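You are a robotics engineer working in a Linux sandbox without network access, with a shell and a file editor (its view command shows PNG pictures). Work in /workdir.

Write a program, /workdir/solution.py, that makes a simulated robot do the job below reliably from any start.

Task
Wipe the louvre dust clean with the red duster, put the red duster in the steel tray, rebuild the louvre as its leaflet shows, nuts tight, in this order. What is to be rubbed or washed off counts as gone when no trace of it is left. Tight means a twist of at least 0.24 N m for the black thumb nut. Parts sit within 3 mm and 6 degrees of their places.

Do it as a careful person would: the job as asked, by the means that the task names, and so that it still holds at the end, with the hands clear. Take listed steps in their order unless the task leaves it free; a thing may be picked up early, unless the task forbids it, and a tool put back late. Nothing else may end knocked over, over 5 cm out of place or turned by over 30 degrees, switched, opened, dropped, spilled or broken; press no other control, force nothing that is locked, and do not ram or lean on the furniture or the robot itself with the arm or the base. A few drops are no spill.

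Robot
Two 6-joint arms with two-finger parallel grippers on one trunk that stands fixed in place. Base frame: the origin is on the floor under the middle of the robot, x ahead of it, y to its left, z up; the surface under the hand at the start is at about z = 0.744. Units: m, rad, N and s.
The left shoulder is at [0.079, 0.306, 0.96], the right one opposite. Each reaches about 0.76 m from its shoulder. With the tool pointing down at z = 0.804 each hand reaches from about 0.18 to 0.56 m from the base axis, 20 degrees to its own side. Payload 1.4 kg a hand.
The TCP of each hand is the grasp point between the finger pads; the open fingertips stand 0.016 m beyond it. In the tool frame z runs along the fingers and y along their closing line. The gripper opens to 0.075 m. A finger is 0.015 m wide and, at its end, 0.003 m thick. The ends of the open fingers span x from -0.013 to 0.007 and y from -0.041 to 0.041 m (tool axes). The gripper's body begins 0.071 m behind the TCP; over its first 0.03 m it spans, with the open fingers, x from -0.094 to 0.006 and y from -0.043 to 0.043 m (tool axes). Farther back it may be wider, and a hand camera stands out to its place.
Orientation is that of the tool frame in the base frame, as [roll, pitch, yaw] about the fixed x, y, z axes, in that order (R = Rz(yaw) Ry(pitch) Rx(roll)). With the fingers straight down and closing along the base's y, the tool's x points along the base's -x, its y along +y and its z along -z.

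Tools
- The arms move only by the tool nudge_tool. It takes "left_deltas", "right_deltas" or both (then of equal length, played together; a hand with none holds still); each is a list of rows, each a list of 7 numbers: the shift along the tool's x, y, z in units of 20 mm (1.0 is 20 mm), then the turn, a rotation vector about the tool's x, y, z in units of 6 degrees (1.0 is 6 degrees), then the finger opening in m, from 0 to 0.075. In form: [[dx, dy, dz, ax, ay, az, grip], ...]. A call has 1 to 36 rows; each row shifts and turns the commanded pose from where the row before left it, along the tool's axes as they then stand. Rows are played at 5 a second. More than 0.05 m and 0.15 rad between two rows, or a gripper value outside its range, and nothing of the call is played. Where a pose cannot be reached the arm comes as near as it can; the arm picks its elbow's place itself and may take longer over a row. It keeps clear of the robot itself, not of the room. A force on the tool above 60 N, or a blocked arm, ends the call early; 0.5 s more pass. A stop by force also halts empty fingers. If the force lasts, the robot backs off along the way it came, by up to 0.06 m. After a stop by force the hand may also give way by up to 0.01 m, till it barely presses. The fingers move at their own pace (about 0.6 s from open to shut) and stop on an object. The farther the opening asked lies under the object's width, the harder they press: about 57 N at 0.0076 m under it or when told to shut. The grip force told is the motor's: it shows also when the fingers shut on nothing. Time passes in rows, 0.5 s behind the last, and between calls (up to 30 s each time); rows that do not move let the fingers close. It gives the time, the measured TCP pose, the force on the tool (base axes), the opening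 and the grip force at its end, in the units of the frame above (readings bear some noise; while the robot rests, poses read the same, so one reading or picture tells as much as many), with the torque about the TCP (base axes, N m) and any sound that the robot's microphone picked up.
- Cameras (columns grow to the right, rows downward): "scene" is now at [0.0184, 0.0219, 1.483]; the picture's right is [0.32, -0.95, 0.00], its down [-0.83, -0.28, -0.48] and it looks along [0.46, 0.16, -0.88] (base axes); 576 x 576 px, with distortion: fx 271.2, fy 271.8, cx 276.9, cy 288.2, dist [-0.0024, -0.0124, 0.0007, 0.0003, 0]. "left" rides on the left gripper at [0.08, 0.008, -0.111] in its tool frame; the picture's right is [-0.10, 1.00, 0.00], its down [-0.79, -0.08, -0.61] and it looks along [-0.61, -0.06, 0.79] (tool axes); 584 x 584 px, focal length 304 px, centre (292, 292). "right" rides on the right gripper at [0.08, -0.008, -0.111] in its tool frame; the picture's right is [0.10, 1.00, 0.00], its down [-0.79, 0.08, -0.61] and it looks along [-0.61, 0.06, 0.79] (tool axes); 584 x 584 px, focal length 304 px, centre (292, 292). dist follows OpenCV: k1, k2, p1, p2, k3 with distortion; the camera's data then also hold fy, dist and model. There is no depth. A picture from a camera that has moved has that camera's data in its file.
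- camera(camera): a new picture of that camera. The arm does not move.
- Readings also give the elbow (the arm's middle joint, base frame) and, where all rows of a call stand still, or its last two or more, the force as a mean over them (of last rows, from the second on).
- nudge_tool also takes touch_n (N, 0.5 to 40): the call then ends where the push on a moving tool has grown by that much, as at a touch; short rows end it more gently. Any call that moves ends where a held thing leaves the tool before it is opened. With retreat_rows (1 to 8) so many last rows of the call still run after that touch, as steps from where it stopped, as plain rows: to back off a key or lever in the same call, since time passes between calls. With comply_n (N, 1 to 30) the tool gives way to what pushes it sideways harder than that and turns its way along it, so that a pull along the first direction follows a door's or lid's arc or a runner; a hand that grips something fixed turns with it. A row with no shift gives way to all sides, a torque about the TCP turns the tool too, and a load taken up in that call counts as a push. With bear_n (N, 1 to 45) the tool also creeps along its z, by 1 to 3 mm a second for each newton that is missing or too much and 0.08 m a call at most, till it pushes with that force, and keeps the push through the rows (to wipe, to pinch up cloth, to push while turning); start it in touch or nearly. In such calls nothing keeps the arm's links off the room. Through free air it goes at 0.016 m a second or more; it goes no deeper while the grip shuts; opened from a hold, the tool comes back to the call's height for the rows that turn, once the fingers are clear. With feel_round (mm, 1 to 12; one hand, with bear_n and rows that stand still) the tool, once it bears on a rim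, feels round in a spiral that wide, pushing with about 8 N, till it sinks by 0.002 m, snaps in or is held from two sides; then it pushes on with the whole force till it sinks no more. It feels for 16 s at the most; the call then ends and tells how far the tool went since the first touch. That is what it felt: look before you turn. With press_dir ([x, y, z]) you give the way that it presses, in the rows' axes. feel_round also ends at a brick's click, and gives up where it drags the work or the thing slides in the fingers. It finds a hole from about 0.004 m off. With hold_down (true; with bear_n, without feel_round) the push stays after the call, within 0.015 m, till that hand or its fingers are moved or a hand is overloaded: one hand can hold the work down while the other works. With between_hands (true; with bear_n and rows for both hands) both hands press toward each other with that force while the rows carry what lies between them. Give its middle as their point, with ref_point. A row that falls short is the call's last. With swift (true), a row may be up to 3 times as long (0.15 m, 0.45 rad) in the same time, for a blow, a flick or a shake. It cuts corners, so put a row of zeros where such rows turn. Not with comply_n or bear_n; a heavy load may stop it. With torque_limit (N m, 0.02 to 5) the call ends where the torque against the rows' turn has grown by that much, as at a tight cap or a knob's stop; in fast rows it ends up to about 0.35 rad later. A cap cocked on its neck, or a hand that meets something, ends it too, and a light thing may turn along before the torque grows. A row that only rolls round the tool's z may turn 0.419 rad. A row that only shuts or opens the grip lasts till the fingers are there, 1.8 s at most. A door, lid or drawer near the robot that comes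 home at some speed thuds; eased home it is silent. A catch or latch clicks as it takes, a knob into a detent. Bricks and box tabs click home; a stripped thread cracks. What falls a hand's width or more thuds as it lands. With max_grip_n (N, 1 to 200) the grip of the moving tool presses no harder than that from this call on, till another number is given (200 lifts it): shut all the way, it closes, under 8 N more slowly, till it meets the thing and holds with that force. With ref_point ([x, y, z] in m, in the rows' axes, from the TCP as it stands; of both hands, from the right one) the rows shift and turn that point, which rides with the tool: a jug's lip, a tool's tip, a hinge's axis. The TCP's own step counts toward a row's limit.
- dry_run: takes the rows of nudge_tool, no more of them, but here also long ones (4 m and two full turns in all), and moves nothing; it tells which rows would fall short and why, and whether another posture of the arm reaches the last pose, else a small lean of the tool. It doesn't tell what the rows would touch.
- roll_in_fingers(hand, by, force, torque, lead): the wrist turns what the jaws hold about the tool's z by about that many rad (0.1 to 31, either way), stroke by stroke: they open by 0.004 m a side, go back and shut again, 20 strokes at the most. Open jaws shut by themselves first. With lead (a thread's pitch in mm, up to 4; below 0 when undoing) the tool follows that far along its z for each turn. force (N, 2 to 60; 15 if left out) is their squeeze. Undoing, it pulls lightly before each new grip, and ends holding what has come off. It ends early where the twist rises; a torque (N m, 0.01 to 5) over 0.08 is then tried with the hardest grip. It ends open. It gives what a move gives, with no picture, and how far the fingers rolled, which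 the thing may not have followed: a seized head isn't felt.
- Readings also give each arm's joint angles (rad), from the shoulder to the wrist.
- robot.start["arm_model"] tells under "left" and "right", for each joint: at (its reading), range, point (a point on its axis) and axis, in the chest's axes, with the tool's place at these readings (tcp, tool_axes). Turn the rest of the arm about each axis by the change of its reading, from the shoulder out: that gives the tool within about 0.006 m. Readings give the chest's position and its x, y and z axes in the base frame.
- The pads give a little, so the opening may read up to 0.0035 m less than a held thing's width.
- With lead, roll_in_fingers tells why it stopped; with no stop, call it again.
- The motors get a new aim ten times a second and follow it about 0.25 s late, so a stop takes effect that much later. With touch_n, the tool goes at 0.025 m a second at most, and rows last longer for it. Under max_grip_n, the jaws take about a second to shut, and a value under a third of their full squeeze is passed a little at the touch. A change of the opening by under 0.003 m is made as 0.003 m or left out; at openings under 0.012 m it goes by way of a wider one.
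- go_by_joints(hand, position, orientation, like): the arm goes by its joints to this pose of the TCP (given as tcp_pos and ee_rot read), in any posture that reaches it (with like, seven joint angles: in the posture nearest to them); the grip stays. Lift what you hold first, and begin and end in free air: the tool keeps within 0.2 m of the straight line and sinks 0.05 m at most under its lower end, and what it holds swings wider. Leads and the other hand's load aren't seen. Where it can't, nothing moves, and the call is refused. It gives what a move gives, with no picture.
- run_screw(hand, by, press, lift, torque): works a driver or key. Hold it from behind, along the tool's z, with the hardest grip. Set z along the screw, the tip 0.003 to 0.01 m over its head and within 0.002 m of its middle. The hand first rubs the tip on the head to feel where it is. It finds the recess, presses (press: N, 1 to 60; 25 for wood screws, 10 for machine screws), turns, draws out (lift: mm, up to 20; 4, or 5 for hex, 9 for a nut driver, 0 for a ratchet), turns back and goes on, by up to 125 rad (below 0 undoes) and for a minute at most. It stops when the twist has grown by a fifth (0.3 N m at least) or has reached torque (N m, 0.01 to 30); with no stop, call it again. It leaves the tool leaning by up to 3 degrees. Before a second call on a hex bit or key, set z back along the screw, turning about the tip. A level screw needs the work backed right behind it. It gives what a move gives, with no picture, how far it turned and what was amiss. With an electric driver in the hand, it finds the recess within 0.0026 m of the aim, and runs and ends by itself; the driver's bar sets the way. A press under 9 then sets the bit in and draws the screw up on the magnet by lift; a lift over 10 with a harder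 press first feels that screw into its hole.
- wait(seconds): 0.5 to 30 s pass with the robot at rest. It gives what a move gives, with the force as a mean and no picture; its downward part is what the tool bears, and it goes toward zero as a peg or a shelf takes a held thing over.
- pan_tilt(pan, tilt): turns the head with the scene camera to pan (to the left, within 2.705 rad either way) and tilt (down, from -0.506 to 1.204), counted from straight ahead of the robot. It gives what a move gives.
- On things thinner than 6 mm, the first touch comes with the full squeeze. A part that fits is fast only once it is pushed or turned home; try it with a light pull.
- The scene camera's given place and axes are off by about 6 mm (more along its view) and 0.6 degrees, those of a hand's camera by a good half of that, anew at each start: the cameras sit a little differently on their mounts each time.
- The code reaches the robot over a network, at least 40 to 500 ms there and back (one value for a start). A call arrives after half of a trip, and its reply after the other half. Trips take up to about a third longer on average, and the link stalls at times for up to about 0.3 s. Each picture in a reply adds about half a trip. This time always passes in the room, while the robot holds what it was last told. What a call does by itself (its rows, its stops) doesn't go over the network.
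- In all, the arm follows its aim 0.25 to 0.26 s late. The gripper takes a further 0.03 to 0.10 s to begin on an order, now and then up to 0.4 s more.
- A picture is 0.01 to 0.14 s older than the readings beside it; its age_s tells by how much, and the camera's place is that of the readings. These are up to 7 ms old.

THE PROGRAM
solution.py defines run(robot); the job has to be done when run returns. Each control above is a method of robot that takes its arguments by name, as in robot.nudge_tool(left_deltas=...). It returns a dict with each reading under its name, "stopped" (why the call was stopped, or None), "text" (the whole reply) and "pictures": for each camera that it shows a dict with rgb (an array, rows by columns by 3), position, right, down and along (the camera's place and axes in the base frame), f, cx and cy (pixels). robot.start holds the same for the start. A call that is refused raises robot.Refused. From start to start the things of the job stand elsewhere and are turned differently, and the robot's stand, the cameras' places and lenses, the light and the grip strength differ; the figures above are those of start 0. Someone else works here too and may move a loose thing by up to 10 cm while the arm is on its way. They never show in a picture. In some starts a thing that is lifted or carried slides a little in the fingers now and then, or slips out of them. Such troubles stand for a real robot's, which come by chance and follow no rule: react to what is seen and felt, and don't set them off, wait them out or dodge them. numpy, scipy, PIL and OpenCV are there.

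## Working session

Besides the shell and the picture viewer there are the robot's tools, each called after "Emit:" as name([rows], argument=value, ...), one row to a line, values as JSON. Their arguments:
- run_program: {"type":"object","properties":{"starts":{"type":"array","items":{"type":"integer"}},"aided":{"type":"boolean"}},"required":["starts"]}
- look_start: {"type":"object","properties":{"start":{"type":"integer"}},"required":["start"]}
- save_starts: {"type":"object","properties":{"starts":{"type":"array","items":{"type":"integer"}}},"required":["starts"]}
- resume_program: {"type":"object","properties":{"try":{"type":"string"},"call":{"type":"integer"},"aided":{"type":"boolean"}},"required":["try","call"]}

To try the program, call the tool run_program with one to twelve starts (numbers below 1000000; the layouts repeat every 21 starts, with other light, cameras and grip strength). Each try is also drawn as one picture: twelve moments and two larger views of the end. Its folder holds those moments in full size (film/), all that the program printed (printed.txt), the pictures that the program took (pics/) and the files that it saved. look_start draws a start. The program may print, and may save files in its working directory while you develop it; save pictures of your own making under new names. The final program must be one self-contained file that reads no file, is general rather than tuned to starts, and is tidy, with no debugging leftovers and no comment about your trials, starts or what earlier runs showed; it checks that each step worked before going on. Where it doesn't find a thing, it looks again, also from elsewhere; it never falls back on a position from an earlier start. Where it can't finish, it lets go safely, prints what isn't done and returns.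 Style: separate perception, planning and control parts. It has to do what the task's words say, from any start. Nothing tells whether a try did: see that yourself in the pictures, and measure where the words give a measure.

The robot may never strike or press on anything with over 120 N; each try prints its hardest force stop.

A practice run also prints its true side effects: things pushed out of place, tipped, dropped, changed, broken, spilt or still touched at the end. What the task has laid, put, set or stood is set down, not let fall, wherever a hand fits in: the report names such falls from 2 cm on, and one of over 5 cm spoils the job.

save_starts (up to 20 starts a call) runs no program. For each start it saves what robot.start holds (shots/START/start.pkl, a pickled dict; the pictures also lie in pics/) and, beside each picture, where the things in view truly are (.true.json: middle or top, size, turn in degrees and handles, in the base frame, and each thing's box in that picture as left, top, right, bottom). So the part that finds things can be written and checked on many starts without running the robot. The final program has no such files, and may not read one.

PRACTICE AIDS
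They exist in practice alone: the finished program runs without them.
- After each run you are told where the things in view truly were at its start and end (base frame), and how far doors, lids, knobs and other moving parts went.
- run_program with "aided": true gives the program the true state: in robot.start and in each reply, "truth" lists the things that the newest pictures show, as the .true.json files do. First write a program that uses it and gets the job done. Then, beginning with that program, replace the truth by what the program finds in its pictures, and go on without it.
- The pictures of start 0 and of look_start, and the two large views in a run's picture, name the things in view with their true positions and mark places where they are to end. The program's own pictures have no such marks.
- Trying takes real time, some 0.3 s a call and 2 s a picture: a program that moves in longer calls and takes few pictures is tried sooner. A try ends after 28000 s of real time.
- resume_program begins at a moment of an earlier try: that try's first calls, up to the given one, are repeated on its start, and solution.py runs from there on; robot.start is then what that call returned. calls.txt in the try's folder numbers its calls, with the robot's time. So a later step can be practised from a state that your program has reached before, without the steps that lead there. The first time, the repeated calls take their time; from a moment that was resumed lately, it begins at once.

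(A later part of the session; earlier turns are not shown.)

```bash
cd /workdir && cat > lg <<'E'
#!/usr/bin/env python
"""lg run from to [pic]: compact log"""
import sys,glob,re
d=sorted(glob.glob('/workdir/runs/%s*'%sys.argv[1]),key=len)[0];a,b=int(sys.argv[2]),int(sys.argv[3]);o=''
for l in open(d+'/log.txt'):
    m=re.match(r'\[(\d+)\] (.*)',l)
    if m and a<=int(m[1])<=b and (len(sys.argv)>4 or not m[2].startswith('pic')):
        t=re.sub(r' +',' ',m[2]).replace('[ ','[').replace(' ]',']').replace('. ',' ').replace('.]',']').replace('=== CHECKPOINT ','== ').replace('.0,',',').replace(',','').replace('-0 ','0 ').replace('np.float64','')
        o+=(' |'+t.replace(' press ','') if t.startswith(' press') else f'\n{m[1]} {t}'[:230])
print(o)
E
./lg 019_start0 309 730
```

```text
309 sits True fit 93/105/150 [1 -0.6 0.1 0 0.3 -1.8] ['true' ([-0.6 -108.9 -13.0] 0)]
309 == fitting the tie bar t 486.9 real 607
312 stock [1 1 2 0 0 4]
314 stock bar(206-9) [1 1 2 0 1 4]
314 grasp left 2.33 [201.7 62.7 -13] yaw -88.3 tilt 4.9 roll 9.0 -> [-1.7 71.5 13.9] yaw -90.0 tilt 4.9 roll 9.0 |[-1.4 1.2 0.1] 1.0
319  MOVED bar [205 -17] by [2 1 1] 11
319 fingers 0.0092 37.8
324 held fit 40/46/164 [-0.1 -0.6 0 -1.2 0.1 -0.4] ['true' ([0.4 3.9 19.0] 2)] mine [-1.1 -0.6 18.5 -90]
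332  poise [0 -1.6 0.1 -0.9] |[-0.7 -0.9 0.8] 1.4 |[-0.5 -2.3 2.9] 2.6
339 sits False fit 58/79/164 [-0.1 -0.9 0 -0.1 0 2.7] ['true' ([1.5 3 1.0] 0)]
339 TROUBLE the tie bar is not seen down in its seat
353 grasp right 0.4 [0.6 -74.9 16.4] yaw 90.1 tilt 29.1 roll -0.0 -> [0 -75.9 11.9] yaw 90.0 tilt 30.0 roll 0.0 |[-0.9 -0.3 1.2] 0.5
357 fingers 0.0092 39.4
362 held fit 56/66/164 [0 -0.6 0.1 0.8 -0.6 -0.3] ['true' ([-0.2 0.8 10.0] 0)] mine [-0.3 -4.5 12.9 90.1]
375  poise [0 -0.8 -3.3 -3.6] |[0.2 -1.9 4.2] 1.4 |[-0.2 0.1 4.2] 2.5 |[-1.5 -1.3 4.4] 1.3 |[-0.2 -1.4 4.9] 0.9
382 TROUBLE the tie bar does not go into its seat |[-1.7 -4 -8.3] -1.7
387 held fit 55/69/164 [0.1 -0.4 0 0.7 0.1 -0.1] ['true' ([2.5 3.1 19.0] 0)] mine [2.4 -9.1 21.4 89.8]
389  poise [-0.2 0.2 -0.4 -0.8] |[1.8 2.7 11] 4.8 |[1.5 2 11.1] 4.8 |[2.1 2.7 11] 4.7 |[1 3.7 11] 6.3
396 TROUBLE the tie bar does not go into its seat |[-0.4 -4.4 -8.3] -2.4
401 held fit 58/64/164 [-0.1 -0.8 -0.1 -2.6 0.1 -0.6] ['true' ([0.7 11 16.0] 1)] mine [0 10.5 17.9 89.8]
412  poise [0 -0.5 -0.7 0.8] |[0.6 4.8 7.4] 0.5 |[1.6 4.4 6.1] 0.5 |[0.4 5.1 7] 1.0 |[0.5 1.5 2.5] 2.4 |[0.5 1.3 3.8] 3.6
425 sits True fit 72/100/164 [0 0 0.1 -0.1 0 0.8] ['true' ([0.7 1.9 1.0] 0)]
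425 == fitting the far trim strip t 694.3 real 804
429 stock strip(125422) strip(115482) [1 1 2 0 0 4]
429 grasp left 2.38 [50 408.1 -4.1] yaw 10.1 tilt 19.9 roll 5.0 -> [86.1 76.2 16.5] yaw -90.0 tilt 19.9 roll 5.0 |[-1.3 -0.3 0.2] 1.8
434 fingers 0.0284 46.3
439 held fit 94/100/220 [0 -0.6 0 -0.8 0.4 -0.4] ['true' ([87.7 6.2 32.0] 2)] mine [87.1 4.4 33 -89.4]
455  poise [-0.3 -2.5 0 -2] |[0.2 -0.4 3] 1.8 |[1.2 -0.1 7.6] 7.4
463 swung True fit 83/95/220 [0 -2.3 -0.4 -0.6 2.2 0.4]
468 sits True fit 174/193/220 [-0.1 0.2 -0.3 0.4 1.2 0.1] ['true' ([88.1 2.2 3.0] 0)]
468 == fitting the near trim strip t 773.9 real 878
471 stock strip(111484) [1 1 1 0 0 4]
471 grasp left 3.83 [34.7 470 -5.6] yaw 10.4 tilt 30.0 roll 0.0 -> [-87 77.9 14.9] yaw -90.0 tilt 30.0 roll 0.0 |[-1.8 -1.6 -2.5] -0.7 |[0.4 0.9 0.4] -0.5
476 fingers 0.0281 45.3
481 held fit 140/161/220 [0 -0.4 -0.5 0.2 0 0.7] ['true' ([-87.2 5.6 31.0] 1)] mine [-88.7 -1.1 32.7 -90.6]
497  poise [-0.1 0.5 2 -1.5] |[1.8 2.2 5.6] 9.2 |[2.2 1.8 5.6] 8.1 |[0 -1.4 0.8] -0.6 |[0.7 -1.4 6.7] 8.2
509 swung True fit 119/145/220 [0 -2.2 0.2 0.6 -0.3 -0]
514 sits True fit 179/220/220 [0.1 0.1 0.1 0.4 0.5 -1.1] ['true' ([-86.1 4.7 3.0] 0)]
514 == fitting and tightening nut 1 t 855.7 real 949
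517 stock nut(178235) nut(123233) [1 1 0 0 0 4]
517 grasp left 0.25 [121 232.2 -17] yaw 30.0 tilt 10.0 roll 0.0 -> [84.7 147.9 25.5] yaw 15.0 tilt 10.0 roll 0.0 |[0.1 0.1 1.9] 1.5
521 fingers 0.0224 16.7
526 held fit 23/29/44 [0 0 0 1.4 0.3 -0.2] ['true' ([180.9 235.4 -30.0] 0)] mine [88.2 151.5 37 15.5]
536  poise [0 0.4 0.5 0.8] |[0 0 6.8] 7.2 |[2.6 1.7 0.9] 1.0 |[2.6 0.8 2.3] 2.1
545 sits True fit 34/44/44 [0 0 0 0.2 -0.1 1] ['true' ([180.9 235.4 -30.0] 0)] |[-0.8 -1 -0.3] 0.9
568 driven True left 160 0 tilt -0.0 roll 0.0 [0.11 0.05 0.08 0.1 0 0.06 0.04 0.06 -0.01 0.04 0.08 0.02 0.03 0.33 0.01 ('T' True 0.6)]
571 sits True fit 27/36/44 [0 0 0 0.5 -0.1 0.6] ['true' ([180.9 235.4 -30.0] 0)]
571 == fitting and tightening nut 2 t 1021.4 real 1081
574 stock nut(139300) nut(180236) [1 1 0 0 0 3]
574 grasp left 0.34 [135.8 297.8 -17.4] yaw 30.0 tilt 20.0 roll 0.0 -> [83.3 -146.4 25.1] yaw -30.0 tilt 20.0 roll 0.0 |[-0.4 -0.9 0.8] 2.4
578 fingers 0.0224 16.3
583 held fit 32/32/44 [0 0.1 0 0.9 0.1 -0.4] ['true' ([85.5 -142.9 39.0] 0)] mine [88.4 -146.4 37.7 -29.8]
588  poise [0 -0.6 -0.4 -1.7] |[1 -0.7 6.2] 7.3 |[3.3 -1.1 6.4] 5.7 |[3.1 -0.3 0.3] 0.1 |[3.2 -0.2 2.1] 0.2
599 sits True fit 28/44/44 [0.1 0 0 -0.2 0.4 0.9] ['true' ([86.8 -145.8 18.0] 0)] |[-0.2 -0.1 0.9] 1.3
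622 driven True left 160 0 tilt -0.0 roll 0.0 [0.04 0.07 0.07 0.09 0.05 0.06 0.05 0.04 0.08 0.09 0.07 0.04 0.06 0.29 0.02 ('T' True 0.52)]
625 sits True fit 33/38/44 [0.1 0 0 0.2 0.2 1.7] ['true' ([86.8 -145.8 12.0] 0)]
625 == fitting and tightening nut 3 t 1185.0 real 1215
628 stock nut(180236) [1 1 0 0 0 2]
628 grasp left 0.34 [175.6 235.1 -17.3] yaw 15.0 tilt 20.0 roll 0.0 -> [-90.7 146.4 25.1] yaw 30.0 tilt 20.0 roll 0.0 |[0.1 0 1.7] 1.3
632 fingers 0.0231 16.1
637 held fit 32/32/44 [0 0.1 0 1.7 0.3 -0.2] ['true' ([-86.5 149.5 39.0] 1)] mine [-85.7 147.1 37.4 29.6]
646  poise [0 -1.7 -0.8 -0.2] |[2.2 0.1 1.7] 1.2 |[2 0.9 1.6] 1.8
653 sits True fit 34/44/44 [0 0 0 0 0.1 0.2] ['true' ([-84.7 151.7 18.0] 0)] |[0 -0.3 -0.1] 1.2
676 driven True left 160 0 tilt -0.0 roll 0.0 [0.07 0.05 0.04 0.05 0.05 0.05 0.04 0.05 0.07 0.04 0.05 0.06 0.07 0.39 0.07 ('T' True 0.56)]
679 sits True fit 36/36/44 [0.1 0 0 0.2 0.2 -0.6] ['true' ([-84.7 151.7 12.0] 0)]
679 == fitting and tightening nut 4 t 1340.5 real 1340
682 stock nut(2566) [1 1 0 0 0 1]
682 grasp left 0.55 [249.7 6.3 -17.2] yaw -0.0 tilt 30.0 roll 0.0 -> [-91.2 -144.3 24.9] yaw -45.0 tilt 30.0 roll 0.0 |[0.7 0.2 3.4] 1.0 |[0.7 0.4 3.5] 0.8
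687 fingers 0.0218 17.6
692 held fit 27/32/44 [0 0.2 0 2 0.3 -0.2] ['true' ([86.8 -145.8 12.0] 0)] mine [-86.5 -147.9 37.7 -44.9]
696  poise [0 -0.2 0.2 0.1] |[1.7 -0.6 0.7] 1.4 |[1.8 -0.5 2.6] 7.1
703 sits True fit 28/44/44 [0 0 0 0.1 0 -0.4] ['true' ([86.8 -145.8 12.0] 0)] |[0.2 -0.2 -0.5] 1.3
726 driven True left 160 0 tilt -0.0 roll 0.0 [0.02 0.04 0.02 0.08 0.03 0.07 0.08 0.04 0.07 0.07 0.07 0.05 0.02 0.36 -0.05 ('T' True 0.54)]
729 sits True fit 25/37/44 [0.1 0 0 -0.3 0.3 0.5] ['true' ([86.8 -145.8 12.0] 0)]
729 == finish t 1492.8 real 1460
730 END t 1497.8 real 1462 left 0
```

```bash
cd /workdir && ./lg 019_start0 138 180; ./lg 019_start9 68 120;  ./lg 019_start4 131 172; ./lg 019_start4 233 275
```

```text
138 sits True fit 89/98/150 [1 -0.8 0 0 0.2 -2.5] ['true' ([0.7 58.2 -13.0] 0)]
138 == fitting vane 4 t 240.3 real 363
141 stock vane(-15206) vane(-18240) [1 1 2 6 1 4]
141 grasp left 0.1 [-47.1 243.1 -0.4] yaw -5.7 tilt 5.0 roll 0.0 -> [-29.5 28 1.8] yaw -0.0 tilt 5.0 roll 0.0 |[-1.4 -0.9 -0.3] 1.2
145  MOVED vane [-17 207] by [-1 -2 0] 20
145 fingers 0.0033 56.2
150 held fit 32/40/150 [0 -0.2 0 0.2 0.3 -0.1] ['true' ([15.6 31.7 25.0] 1)] mine [15.5 28.8 25 0.2]
160  poise [0 -2 0.7 -0.4] |[-1.7 0.5 11] 9.7 |[-1.9 0.3 10.7] 9.9 |[-1.8 -0.8 10.5] 9.7 |[-3 0.1 10.2] 9.2
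167 TROUBLE the vane does not go into its seat |[-2 -0.6 -0.2] -1.0
172 held fit 32/40/150 [-0.1 -0.2 0 0 0 -0.1] ['true' ([13.7 30.4 23.0] 1)] mine [14.1 27.6 22.9 -0.2]
174  poise [0 0 -0.3 -1.3] |[0 0.1 -0.1] 1.4 |[1.8 0 1.8] 2.6

68 stock [1 1 2 9 1 4]
68 == fitting vane 1 t 154.8 real 342
71 stock vane(-44293) vane(-39318) vane(-48266) vane(-52240) vane(-57215) [1 1 2 10 1 4]
71 grasp left 0.27 [-72.8 298 -0.3] yaw -10.3 tilt 5.0 roll 0.0 -> [-29.5 112 1.8] yaw -0.0 tilt 5.0 roll 0.0 |[0.2 -1.3 -1.3] 0.5
75  MOVED vane [-42 320] by [-1 -4 -0] 5
75  MOVED vane [-47 294] by [0 -2 0] 1
75  MOVED vane [-51 269] by [0 -4 0] 4
75  MOVED vane [-56 243] by [0 -3 0] 0
75  MOVED vane [-61 217] by [0 -3 0] 0
75 fingers 0.0031 30.7
80 held fit 34/43/150 [-0.2 -0.1 0 -0.1 0 -0.1] ['true' ([11.2 112.1 19.0] 4)] mine [12 112.1 23.4 0]
88  poise [-0.1 -1.3 -0.3 -0.3] |[-1.2 0 16.3] 18.0 |[-0.6 -0.2 16.2] 15.0 |[-0.7 0.7 1] 2.4 |[-0.6 1 14.7] 15.8 |[-0.3 0.2 14.7] 15.6 |[-0.2 0.4 14.4] 16.3 |[-0.1 0.3 14] 17.6
100 TROUBLE the vane does not go into its seat |[-1.9 -0.4 0.9] -0.9
105 held fit 33/43/150 [-0.2 -0.2 0 -0.2 0.5 -0.2] ['true' ([15.2 111.7 12.0] 0)] mine [13.2 112.3 23.2 -0]
110  poise [0 -1.1 -0.2 -0.4] |[-0.8 1 0.2] -0.1 |[-0.8 1.8 13.7] 15.6 |[-0.4 0.7 13.8] 13.8 |[-0.6 1.4 13.6] 15.4 |[-0.5 1.5 13.4] 14.7
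118 TROUBLE the vane does not go into its seat |[-2.1 0.5 -0.1] -1.5

131 sits True fit 83/119/150 [0 1.8 -0.2 -0.1 -0.4 1.4] ['true' ([-0.1 56.7 -14.0] 0)]
131 == fitting vane 4 t 236.2 real 463
134 stock vane(-23250) vane(-23223) [1 1 2 6 1 4]
134 grasp left 0.17 [-55.3 249.9 -2.5] yaw -0.5 tilt 20.0 roll 0.0 -> [-32.2 28 1.1] yaw -0.0 tilt 20.0 roll 0.0 |[-1 0.1 -2] 0.4
138 fingers 0.0032 34.2
143 held fit 27/37/150 [-0.1 0.2 0.1 -0.1 -0.4 0.1] ['true' ([13.2 30.8 24.0] 0)] mine [15.2 30.1 24.2 0.2]
147  poise [0.1 0.3 0.5 2.4] |[0.6 -0.2 7.2] 2.7 |[0.8 -0.9 6.7] 3.2 |[1.2 -0.5 6.2] 2.6 |[0.7 -0.2 5.5] 1.1
154 TROUBLE the vane does not go into its seat |[-0.9 0.7 -1.7] -1.7
159 held fit 30/35/150 [0.1 0.2 0.1 -0.2 -0.3 0.1] ['true' ([9.3 25 21.0] 6)] mine [14 24 23.1 -0.2]
163  poise [-0.1 0.1 0.9 -0.6] |[3.4 -0.7 0.8] 0.8
165  MOVED vane [-6 35] by [1 -1 -9] 3 |[3.5 -2.2 7.4] 2.9
166  MOVED vane [-5 35] by [-1 0 -2] 2 |[3.9 -1.4 3.7] 1.0
168  MOVED vane [-6 34] by [1 0 -2] 0
172 sits True fit 76/120/150 [-0.1 0.7 0 0 -0.1 2.4] ['true' ([1.5 28.5 -14.0] 0)]
172 == fitting vane 5 t 305.2 real 543

233 sits True fit 124/128/150 [1.1 -0.4 -0.1 0.1 0 0.2] ['true' ([1.4 -26.6 -14.0] 0)]
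233 == fitting vane 7 t 406.9 real 639
236 stock vane(-47-255) vane(-50-281) vane(-52-308) [1 1 2 3 1 4]
236 grasp right 0.06 [-76.5 -252.6 -1.9] yaw -5.5 tilt 5.0 roll 0.0 -> [-29.5 -56 1.8] yaw -0.0 tilt 5.0 roll 0.0 |[-1.6 -0.1 -0.7] 1.1
240 fingers 0.0032 28.0
245 held fit 28/43/150 [0.1 0 0 -0.2 0.1 -0] ['true' ([3.9 -59.8 17.0] 7)] mine [2.1 -60.5 28.3 -0.1]
247  poise [0 -0.2 0.5 -0.5] |[-0.9 0.5 -0.4] 2.2
249  MOVED vane [-4 -50] by [0 0 -4] 0 |[-0.9 0.9 10.1] 6.2 |[-0.5 0.4 10.2] 8.0 |[-0.6 0.6 10.3] 9.0 |[-0.9 0.6 10] 9.1
255 TROUBLE the vane does not go into its seat |[-1.4 0.2 -0.7] -0.8
260 held fit 34/43/150 [0.2 -0.1 0 -0.2 -0.2 -0.1] ['true' ([17.1 -54.1 13.0] 0)] mine [14.8 -54.9 22 0.1]
264  poise [-0.1 -0.6 -0.6 -0.8]
265  MOVED vane [-4 -50] by [0 0 3] 1 |[-0.6 0.5 -2.7] -0.3
266  MOVED vane [-4 -50] by [0 0 -3] 0 |[-0.6 1.1 9.6] 8.4 |[-0.1 0.6 9.6] 8.8 |[0 1.1 9.3] 8.5 |[0 1.3 9.3] 8.2
272 TROUBLE the vane does not go into its seat |[-2.8 -0.2 -1.5] -1.3
```

```bash
cd /workdir && ./sp 019_start0 517,526,583,692 4 3 225,170,355,300; cp v/a.png v/b.png; ./sp 019_start0 324,362,387,339,425,439,463,468 4 1.1 110,0,470,340
```

```text
(no output)
```

View /workdir/v/b.png

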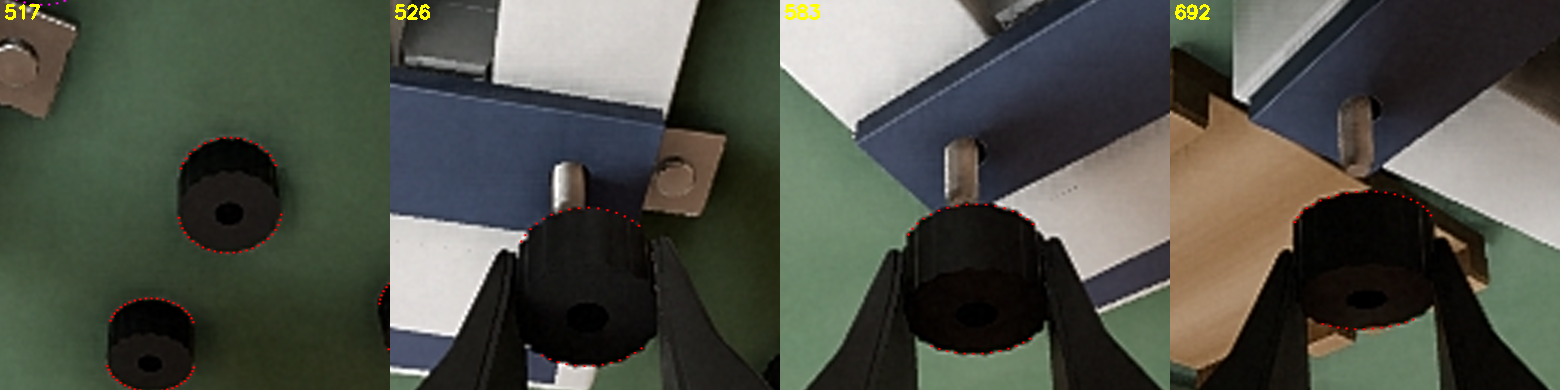

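View /workdir/v/a.png

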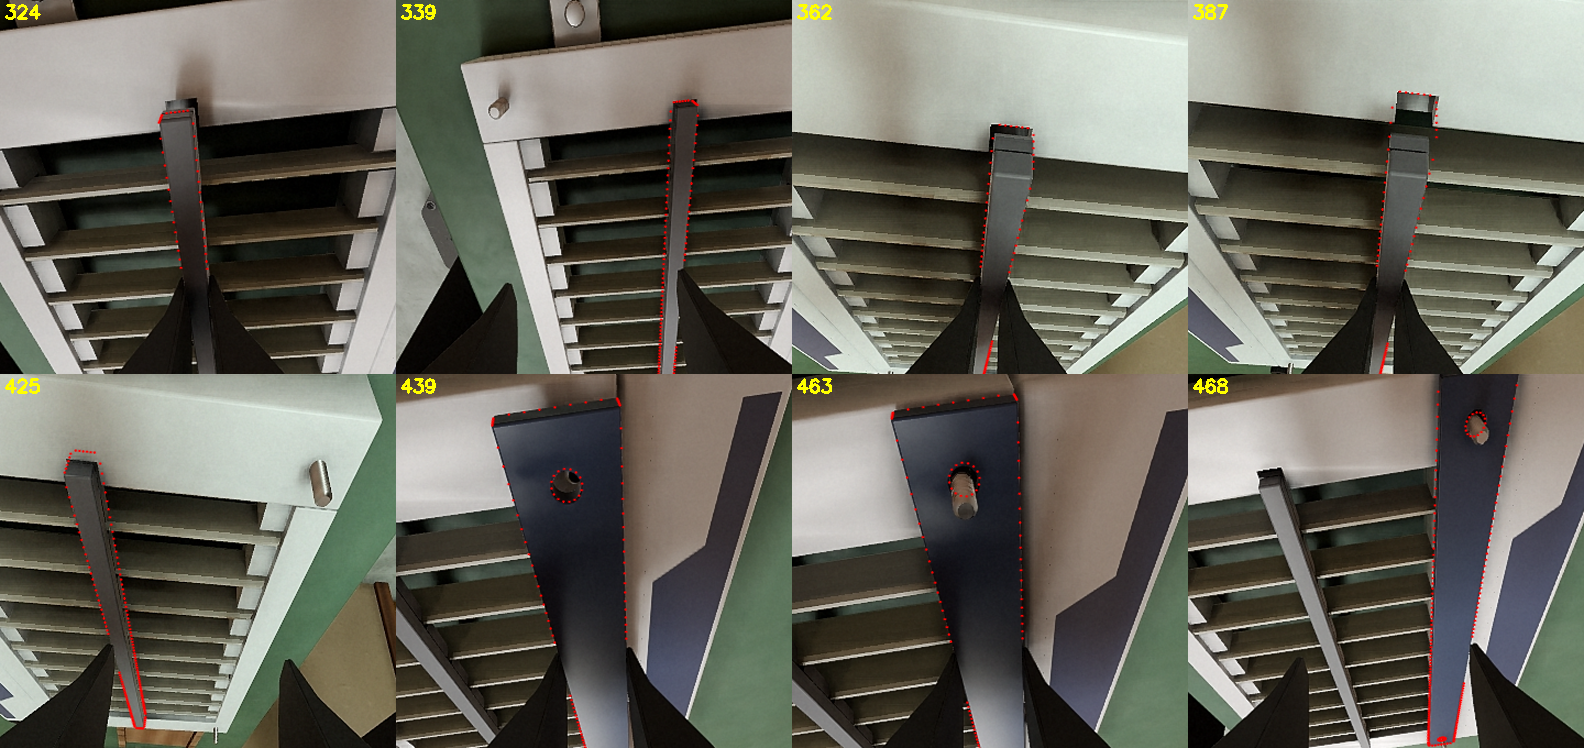

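```bash
cd /workdir && wc -l src/*
```

```text
   169 src/10_geometry.py
   206 src/20_shapes.py
   307 src/30_pictures.py
    92 src/40_calibration.py
   236 src/50_finding.py
   124 src/60_room.py
   211 src/65_grasps.py
   159 src/70_arm.py
   168 src/80_cell.py
   376 src/85_handling.py
   140 src/90_job.py
  2188 total
```

```bash
cd /workdir && cat src/85_handling.py
```

```text
# ======================================================================================================
# Control: taking parts up and fitting them
# ======================================================================================================


class Seat:
    """How a kind of part goes into its place. Heights count in mm above where it ends."""

    def __init__(self, part, tones, clear, entry, rest=0, play=0.7, leads_with=0, pitch=0, shown_at=0):
        self.part, self.tones, self.pitch = part, tones, pitch * DEG
        self.clear, self.entry, self.rest, self.play, self.shown_at = np.array([clear, entry, rest, play, shown_at]) * MM
        self.key = pose([leads_with * MM, 0, -part.size[2]])


SEATS = {seat.part: seat for seat in (
    Seat(VANE, ["light", "yellow"], clear=26, entry=22, play=1, shown_at=15), Seat(BAR, ["dark", "blue"], clear=8, entry=8),
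    Seat(STRIP, ["blue", "dark"], clear=20, entry=20, leads_with=-148.5, pitch=-1.5), Seat(NUT, ["dark"], clear=14, entry=13.5, rest=5.5))}


class Fitter:
    """Takes rigid parts up, sets them down and works them into their seats."""

    BEFORE_GRASP = [(-25, 0, 60), (-25, 0, 80), (-10, 0, 60), (0, 0, 60), (0, 0, 80), (0, 0, 100)]
    AFTER_RELEASE = [(ahead, aside, up) for up in (70, 100) for ahead in (-15, 10) for aside in (-50, 50)]

    def __init__(self, workplace):
        self.workplace, self.room = workplace, workplace.room
        self.grasp = self.in_hand = None

    @property
    def holding(self):
        return self.grasp is not None and abs(self.grasp.arm.opening / self.grasp.thing.part.size[1] - 0.9) < 0.45

    def seen_again(self, thing, picture):
        """All things of this kind that a picture shows round the place of this one."""
        if not thing.on_frame:
            return self.workplace.take_stock(picture, [thing.part], self.room.area_round(place_of(thing.place), 0.13))
        fit = Fit(picture, thing.part, thing.place, spread((0.3, 0.5, 1), (3, 3, 1)), tones=SEATS[thing.part].tones)
        if fit.share < 0.45:
            return []
        thing.place = fit.place
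        self.room.things.append(thing)
        return [thing]

    def look_closely(self, plan):
        """The thing that a plan is for, as the hand's camera sees it from just above, or else from farther off."""
        arm, thing = plan.arm, plan.thing
        self.workplace.use(arm)
        self.workplace.travel(arm, lookout(self.room, arm.calibration, plan.tool, self.BEFORE_GRASP), grip=Hand.OPEN)
        self.room.things.remove(thing)
        found = self.seen_again(thing, self.workplace.picture(arm))
        found = found or self.seen_again(thing, self.workplace.look(arm, thing.box().corners(), nearest=0.2))
        if not found:
            self.workplace.refuted.append(place_of(thing.place))
            raise Trouble(f"the {thing.part.name} is not where it was seen")
        return min(found, key=lambda other: norm(place_of(inv(thing.place) @ other.place) / thing.part.size))

    def plan(self, things, goals):
        """A grasp for one of the goals; else one for a stopover; else a drag. Also tells whether it is the first."""
        part, arms = things[0].part, self.workplace.arms
        direct = plan = best_grasp(self.room, arms, things, goals)
        places = stopovers(self.room, arms, part, goals) if np.isinf(plan.cost) else []
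        if places:
            plan = best_grasp(self.room, arms, things, places)
        if np.isinf(plan.cost) and part is NUT:
            plan = min((Drag(self.room, arm, nut, goals + places) for arm in arms for nut in things), key=lambda drag: drag.cost)
        if np.isinf(plan.cost):
            self.room.things = [thing for thing in self.room.things if thing not in things]
            raise Trouble(f"no hand can get at the {part.name}")
        return plan, plan is direct

    def take(self, things, goals):
        """Picks up the handiest of these things in such a way that it can go to one of the goals."""
        last = None
        for _ in range(10):
            plan, direct = self.plan(things, goals)
            if not (last and last.arm is plan.arm and norm(untwist(inv(last.tool) @ plan.tool) * np.repeat([0.03, 1], 3)) < 0.03):
                things, last = [self.look_closely(plan)], plan
                continue
            if direct:
                return self.pick(plan)
            if isinstance(plan, Drag):
                self.drag(plan)
            else:
                self.pick(plan)
                self.set_down()
            last = None
        raise Trouble(f"the {things[0].part.name} does not come to hand")

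    def drag(self, plan):
        arm, tool = plan.arm, plan.tool
        arm.glide(raised(tool, 0.03), 0.0, step=0.008)
        arm.press(raised(tool, -0.005))
        arm.press(shifted(tool, plan.way - 0.005 * UP), step=0.008)
        arm.glide(shifted(tool, plan.way + HOVER * UP), step=0.008)
        plan.thing.place = shifted(plan.thing.place, plan.way)

    def pick(self, grasp):
        arm, thing, tool = grasp.arm, grasp.thing, grasp.tool
        above = raised(tool, grasp.grip.depth + 0.01)
        arm.glide(raised(tool, HOVER - 0.01), grasp.grip.opening, step=0.01)
        arm.glide(above, step=0.008)
        arm.settle(above, 0.0015)
        for _ in range(2):
            arm.press(tool)
            if abs(arm.miss(tool)[5]) < 0.002:
                break
        arm.set_fingers(0, grasp.grip.force)
        self.grasp, self.room.held = grasp, thing
        self.in_hand = grasp.grip.between_pads(inv(arm.tool) @ thing.place @ grasp.turn)
        if self.holding:
            arm.glide(raised(tool, HOVER), step=0.008)
        if not self.holding:
            raise Trouble(f"the fingers did not get the {thing.part.name}")

    def carry(self, height):
        """Brings the part over its goal and sees how it sits in the fingers."""
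        arm, part, tool = self.grasp.arm, self.grasp.thing.part, self.grasp.goal @ inv(self.in_hand)
        seat = SEATS[part]
        tool = shifted(tool, seat.shown_at * self.grasp.goal[:3, 0])
        self.workplace.travel(arm, raised(tool, max(height + 0.02, 0.045)), apply(self.in_hand, part.skin()))
        arm.glide(raised(tool, height), step=0.008)
        picture = self.workplace.picture(arm)
        place = arm.tool @ self.in_hand
        if part is not NUT:
            place, _ = by_ends(picture, part, place, seat.tones, 0.02)
        fit = Fit(picture, part, place, spread((0.3, 0.7, 0.1), (2.5 if part is NUT else 1, 0.4, 0.7)), tones=seat.tones)
        if fit.share > 0.5:
            self.in_hand = inv(arm.tool) @ fit.place

    def set_down(self):
        """Lowers the part onto a flat place."""
        self.carry(0.025)
        self.grasp.arm.glide(raised(self.grasp.goal @ inv(self.in_hand), 0.025))
        self.grasp.arm.press(raised(self.grasp.goal @ inv(self.in_hand), -0.002))
        self.release()

    def put_back(self):
        self.grasp.goal = self.grasp.thing.place @ self.grasp.turn
        self.set_down()

    def insert(self):
        """Works the part into its seat. Tells whether it has sunk as far as it should."""
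        arm, seat = self.grasp.arm, SEATS[self.grasp.thing.part]
        self.carry(seat.clear + 0.012)
        key, hold = self.grasp.goal @ seat.key, inv(self.in_hand @ seat.key)
        entering = key @ pose(rotation=rot_about(1, seat.pitch)) @ hold
        arm.poise(raised(entering, seat.clear + 0.004), place_of(inv(hold)), seat.play)
        if not self.work_down(entering, seat.entry - 0.009, 0.0035):
            return False
        if seat.part is STRIP:
            return self.swing_onto_far_stud(key, hold)
        return self.work_down(key @ hold, seat.rest - 0.003, 0.0055)

    def work_down(self, tool, height, allowance):
        """Presses down to a height above a pose; where the part stays higher, it feels round in ever wider spirals."""
        arm = self.grasp.arm
        angles, shares = np.arange(20) * np.pi / 4, np.r_[np.linspace(0.5, 1, 16), 0.8, 0.6, 0.3, 0]
        for radius in (0, 0.0035, 0.005, 0.0065):
            if radius:
                bearing = np.full(20, max(height, arm.miss(tool)[5] - 0.005))
                arm.play(arm.led(shifted(tool, np.c_[radius * shares * np.cos(angles), radius * shares * np.sin(angles), bearing])))
            arm.press(raised(tool, height))
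            if arm.miss(tool)[5] < height + allowance:
                return True
        return False

    def swing_onto_far_stud(self, key, hold):
        """With the strip on its near stud, swings it about that stud until it is seen to lie flat."""
        arm = self.grasp.arm
        arm.press(raised(key @ hold, -0.002))
        for swing in (1.0, 1.7, 2.5, 3.2):
            yaws = swing * DEG * np.sin(np.arange(1, 17) * np.pi / 8)
            arm.play(arm.led(key @ flat_pose(0, 0, -0.001, yaws) @ hold))
            fit = Fit(self.workplace.picture(arm), STRIP, self.grasp.goal, spread((0.5, 2.5, 1), 0.7), key, tones=SEATS[STRIP].tones)
            if fit.share > 0.45 and fit.place[2, 3] - self.grasp.goal[2, 3] < 0.0065:
                return True
        return False

    def release(self):
        arm, thing = self.grasp.arm, self.grasp.thing
        arm.play([arm.q, arm.q], [arm.grip, thing.part.size[1] + 0.009])
        thing.place, self.grasp, self.room.held = self.grasp.goal, None, None
        arm.glide(raised(arm.tool, 0.04), step=0.008)

    def sits_right(self, arm, thing, rest=0.0):
        """Looks at a part from the side, and takes it for fitted if it is down in its seat."""
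        self.workplace.travel(arm, lookout(self.room, arm.calibration, raised(arm.tool, -0.04), self.AFTER_RELEASE), grip=Hand.OPEN)
        screens = [other.box() for other in self.room.things if other.fitted and other is not thing]
        seen = seated_place(self.workplace.picture(arm), thing.part, raised(thing.place, rest), SEATS[thing.part].tones, screens)
        if seen is None:
            self.room.things.remove(thing)
            return False
        ends = np.outer([-0.5, 0.5], [thing.part.size[0], 0, 0])
        thing.fitted = bool((apply(seen, ends)[:, 2] - thing.place[2, 3]).max() < rest + 0.004)
        if not thing.fitted:
            thing.place = seen
        return thing.fitted


class NutDriver:
    """Turns a nut down its stud stroke by stroke. The light grip slips before it could harm the thread."""

    RUNNING_GRIP, TIGHTENING_GRIP = 20, 40
    SEATED, TIGHT = 0.17, 0.45
    ROW_TURN = 0.25

    def __init__(self, workplace, nut):
        self.turning = min((Turning(workplace.room, arm, nut) for arm in workplace.arms),
                           key=lambda turning: turning.cost + 0.4 * turning.arm.parked)
        if np.isinf(self.turning.cost):
            raise Trouble("no hand can turn the nut")
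        self.arm, self.yaw = self.turning.arm, (self.turning.first + self.turning.last) / 2
        workplace.use(self.arm)
        workplace.travel(self.arm, raised(self.turning.tools(self.yaw), HOVER), grip=Hand.OPEN)
        workplace.picture(self.arm)
        self.arm.glide(raised(self.turning.tools(self.yaw), 0.025), Turning.OPENING, step=0.008)
        self.arm.settle(raised(self.turning.tools(self.yaw), 0.025), 0.002)
        self.arm.press(self.turning.tools(self.yaw))

    def sweep(self, start, end):
        return np.linspace(start, end, int(abs(end - start) / self.ROW_TURN) + 2)[1:]

    def stroke(self, start, end, force):
        """Opens, goes round to the start, shuts and turns to the end. Gives the twist that is left on the nut."""
        back, forth = np.r_[self.yaw, self.sweep(self.yaw, start)], np.r_[start, self.sweep(start, end)]
        joints = self.arm.led(self.turning.tools(np.r_[back, forth]))
        joints[0] = self.arm.aimed_joints
        self.arm.play(joints, np.r_[np.full(len(back), Turning.OPENING), np.zeros(len(forth))], swift=True, max_grip_n=force)
        self.yaw = end
        return self.arm.moment[2]

    def tighten(self):
        """Turns on in small steps with a firm grip. Tells whether the nut stood the twist that makes it tight."""
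        start = min(self.turning.first, (self.turning.first + self.turning.last) / 2 + 0.3)
        self.stroke(start, start, self.TIGHTENING_GRIP)
        for _ in range(8):
            yaws = np.linspace(self.yaw, self.yaw - 0.09, 4)[1:]
            self.arm.play(self.arm.led(self.turning.tools(yaws)))
            self.yaw = yaws[-1]
            if self.arm.moment[2] > self.TIGHT:
                return True
        return False

    def run_down(self):
        first, last = self.turning.first, self.turning.last
        strokes = range(int(9 * 2 * np.pi / (first - last)))
        tight = any(self.stroke(first, last, self.RUNNING_GRIP) > self.SEATED and self.tighten() for _ in strokes)
        self.arm.play([self.arm.q, self.arm.q], [self.arm.grip, Turning.OPENING])
        self.arm.glide(raised(self.arm.tool, 0.04), step=0.008)
        return tight


# ======================================================================================================
# Control: working with the duster
# ======================================================================================================


class Wiper:
    """Pinches the duster up, wipes with it and lays it down."""

    ALOFT = 0.14
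    LANES = np.array([(128, -132), (128, 132), (138, 132), (138, -132), (146, -132), (146, 132), (133, 132), (133, -132)]) * MM

    def __init__(self, workplace):
        self.workplace, self.room, self.arm = workplace, workplace.room, None

    def aloft(self, tool):
        return within_reach(self.arm.calibration, raised(tool, self.ALOFT - tool[2, 3]))

    def load(self):
        hanging = place_of(self.arm.tool) + np.array([(0.04, 0, -0.1), (-0.04, 0, -0.1), (0, 0.04, -0.1), (0, -0.04, -0.1)])
        return apply(inv(self.arm.tool), hanging)

    def has_duster(self):
        """Whether the duster hangs from the fingers; if not, where it lies is no longer known."""
        if self.arm is not None and self.arm.opening < 0.002:
            picture = self.workplace.picture(self.arm)
            red = picture.share_of("red", apply(self.arm.tool, np.stack(grid((0.012, 0.018), span(0.006, 0.003), [0.016]), -1)))
            if not red or red < 0.3:
                self.room.things.remove(self.room.held)
                self.arm = self.room.held = None
        return self.arm is not None

    def pinches(self):
        self.workplace.find({DUSTER: 1})
        if not self.room.all_of(DUSTER):
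            raise Trouble("the duster is not to be found")
        return {arm: Pinch(self.room, arm, self.room.all_of(DUSTER)[0]) for arm in self.workplace.arms}

    def take(self, pinch):
        arm, cloth = pinch.arm, pinch.cloth
        if np.isinf(pinch.cost):
            self.room.things.remove(cloth)
            raise Trouble("no hand can get at the duster")
        self.workplace.use(arm)
        self.workplace.travel(arm, within_reach(arm.calibration, raised(pinch.tool, 0.09)), grip=Hand.OPEN)
        red = self.workplace.picture(arm).share_of("red", cloth.points[norm(cloth.points - place_of(pinch.tool)) < 0.06])
        if red is not None and red < 0.65:
            self.room.things.remove(cloth)
            raise Trouble("the duster is not where it was seen")
        arm.glide(raised(pinch.tool, 0.05), Pinch.OPENING, step=0.01)
        arm.press(pinch.tool)
        arm.set_fingers(0)
        self.arm, self.room.held = arm, cloth
        arm.glide(raised(pinch.tool, HOVER), step=0.012)
        arm.glide(self.aloft(pinch.tool), step=0.02)
        if not self.has_duster():
            raise Trouble("the fingers did not get the duster")

    def fetch_for(self, points):
        """Gets the duster into a hand that reaches these points, by way of the other hand if need be."""
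        costs = {arm: leaning(self.room, arm, points)[1] for arm in self.workplace.arms}
        if np.isinf(min(costs.values())):
            raise Trouble("no hand reaches there with the duster")
        for _ in range(3):
            if not self.has_duster():
                pinches = self.pinches()
                self.take(pinches[min(pinches, key=lambda arm: pinches[arm].cost + min(costs[arm], 12))])
            if np.isfinite(costs[self.arm]):
                return
            self.lay(self.meeting_place())
        raise Trouble("the duster cannot be handed over")

    def meeting_place(self):
        """Where this hand can lay the duster down and the other can pinch it up."""
        other = self.workplace.other(self.arm)
        spots = free_spots(self.room, [arm.calibration for arm in self.workplace.arms], 0.05, most=8)
        loose = [thing.box() for thing in self.room.things if thing.part is not DUSTER]
        spots += [spot for spot in np.array([(0, v, TABLE) for v in (-0.06, -0.03, 0, 0.03)]) if self.room.distance(spot[None, None], loose)[0] > 0.045]
        costs = [leaning(self.room, self.arm, [spot + 0.02 * UP])[1] + Pinch(self.room, other, Cloth(spot[None], np.ones(1))).cost for spot in spots]
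        if not np.isfinite(costs).any():
            raise Trouble("there is no place to hand the duster over")
        return spots[np.argmin(costs)]

    def lay(self, spot):
        """Lowers the duster onto a spot, lets go and looks where it lies."""
        arm, tips = self.arm, spot + 0.02 * UP
        tool = on_fingertips(tips, leaning(self.room, arm, [tips])[0])
        self.workplace.travel(arm, self.aloft(tool), self.load())
        arm.glide(raised(tool, HOVER), step=0.015)
        arm.press(tool, step=0.01)
        arm.set_fingers(0.035)
        self.room.things.remove(self.room.held)
        arm.glide(raised(tool, HOVER), Hand.OPEN, step=0.01)
        arm.glide(self.aloft(tool), step=0.02)
        self.arm = self.room.held = None
        self.workplace.overview([DUSTER])

    def stroke_ends(self):
        return np.c_[self.LANES, np.full(len(self.LANES), 0.008)]

    def wipe(self, depth):
        """Lands the duster on the far rail so that it trails inward, and strokes to and fro along the band."""
        arm = self.arm
        axes = leaning(self.room, arm, self.stroke_ends())[0]
        self.workplace.travel(arm, self.aloft(on_fingertips(np.array([0.06, -0.06, 0]), axes)), self.load())
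        arm.press(on_fingertips(np.r_[self.LANES[0], 0.012], axes), step=0.015)
        path = np.vstack([np.linspace(a, b, int(norm(b - a) / 0.02) + 2)[1:] for a, b in zip(self.LANES, self.LANES[1:])])
        arm.play(arm.led(on_fingertips(np.c_[path, np.full(len(path), -depth)], axes)))
        arm.glide(self.aloft(arm.tool), step=0.02)

    def dust_left(self):
        """Looks at the band from several places, past the duster. Tells whether any dust shows."""
        clean, dusty = np.zeros(len(BAND)), np.zeros(len(BAND))
        for v in (-0.07, 0.07, -0.13, 0.13, 0.0):
            if ((clean > 0) & (clean >= dusty)).mean() > 0.997:
                break
            joints, _ = viewpoint(self.room, self.arm.calibration, self.arm.q, [(0.15, v, 0)], nearest=0.2, gap=0.01, load=self.load())
            if joints is not None:
                self.arm.play(self.workplace.way_to(self.arm, joints, self.load()))
                seen, dust = dust_in(self.workplace.picture(self.arm))
                clean, dusty = clean + (seen & ~dust), dusty + dust
        return (dusty > clean).sum() > 5
```

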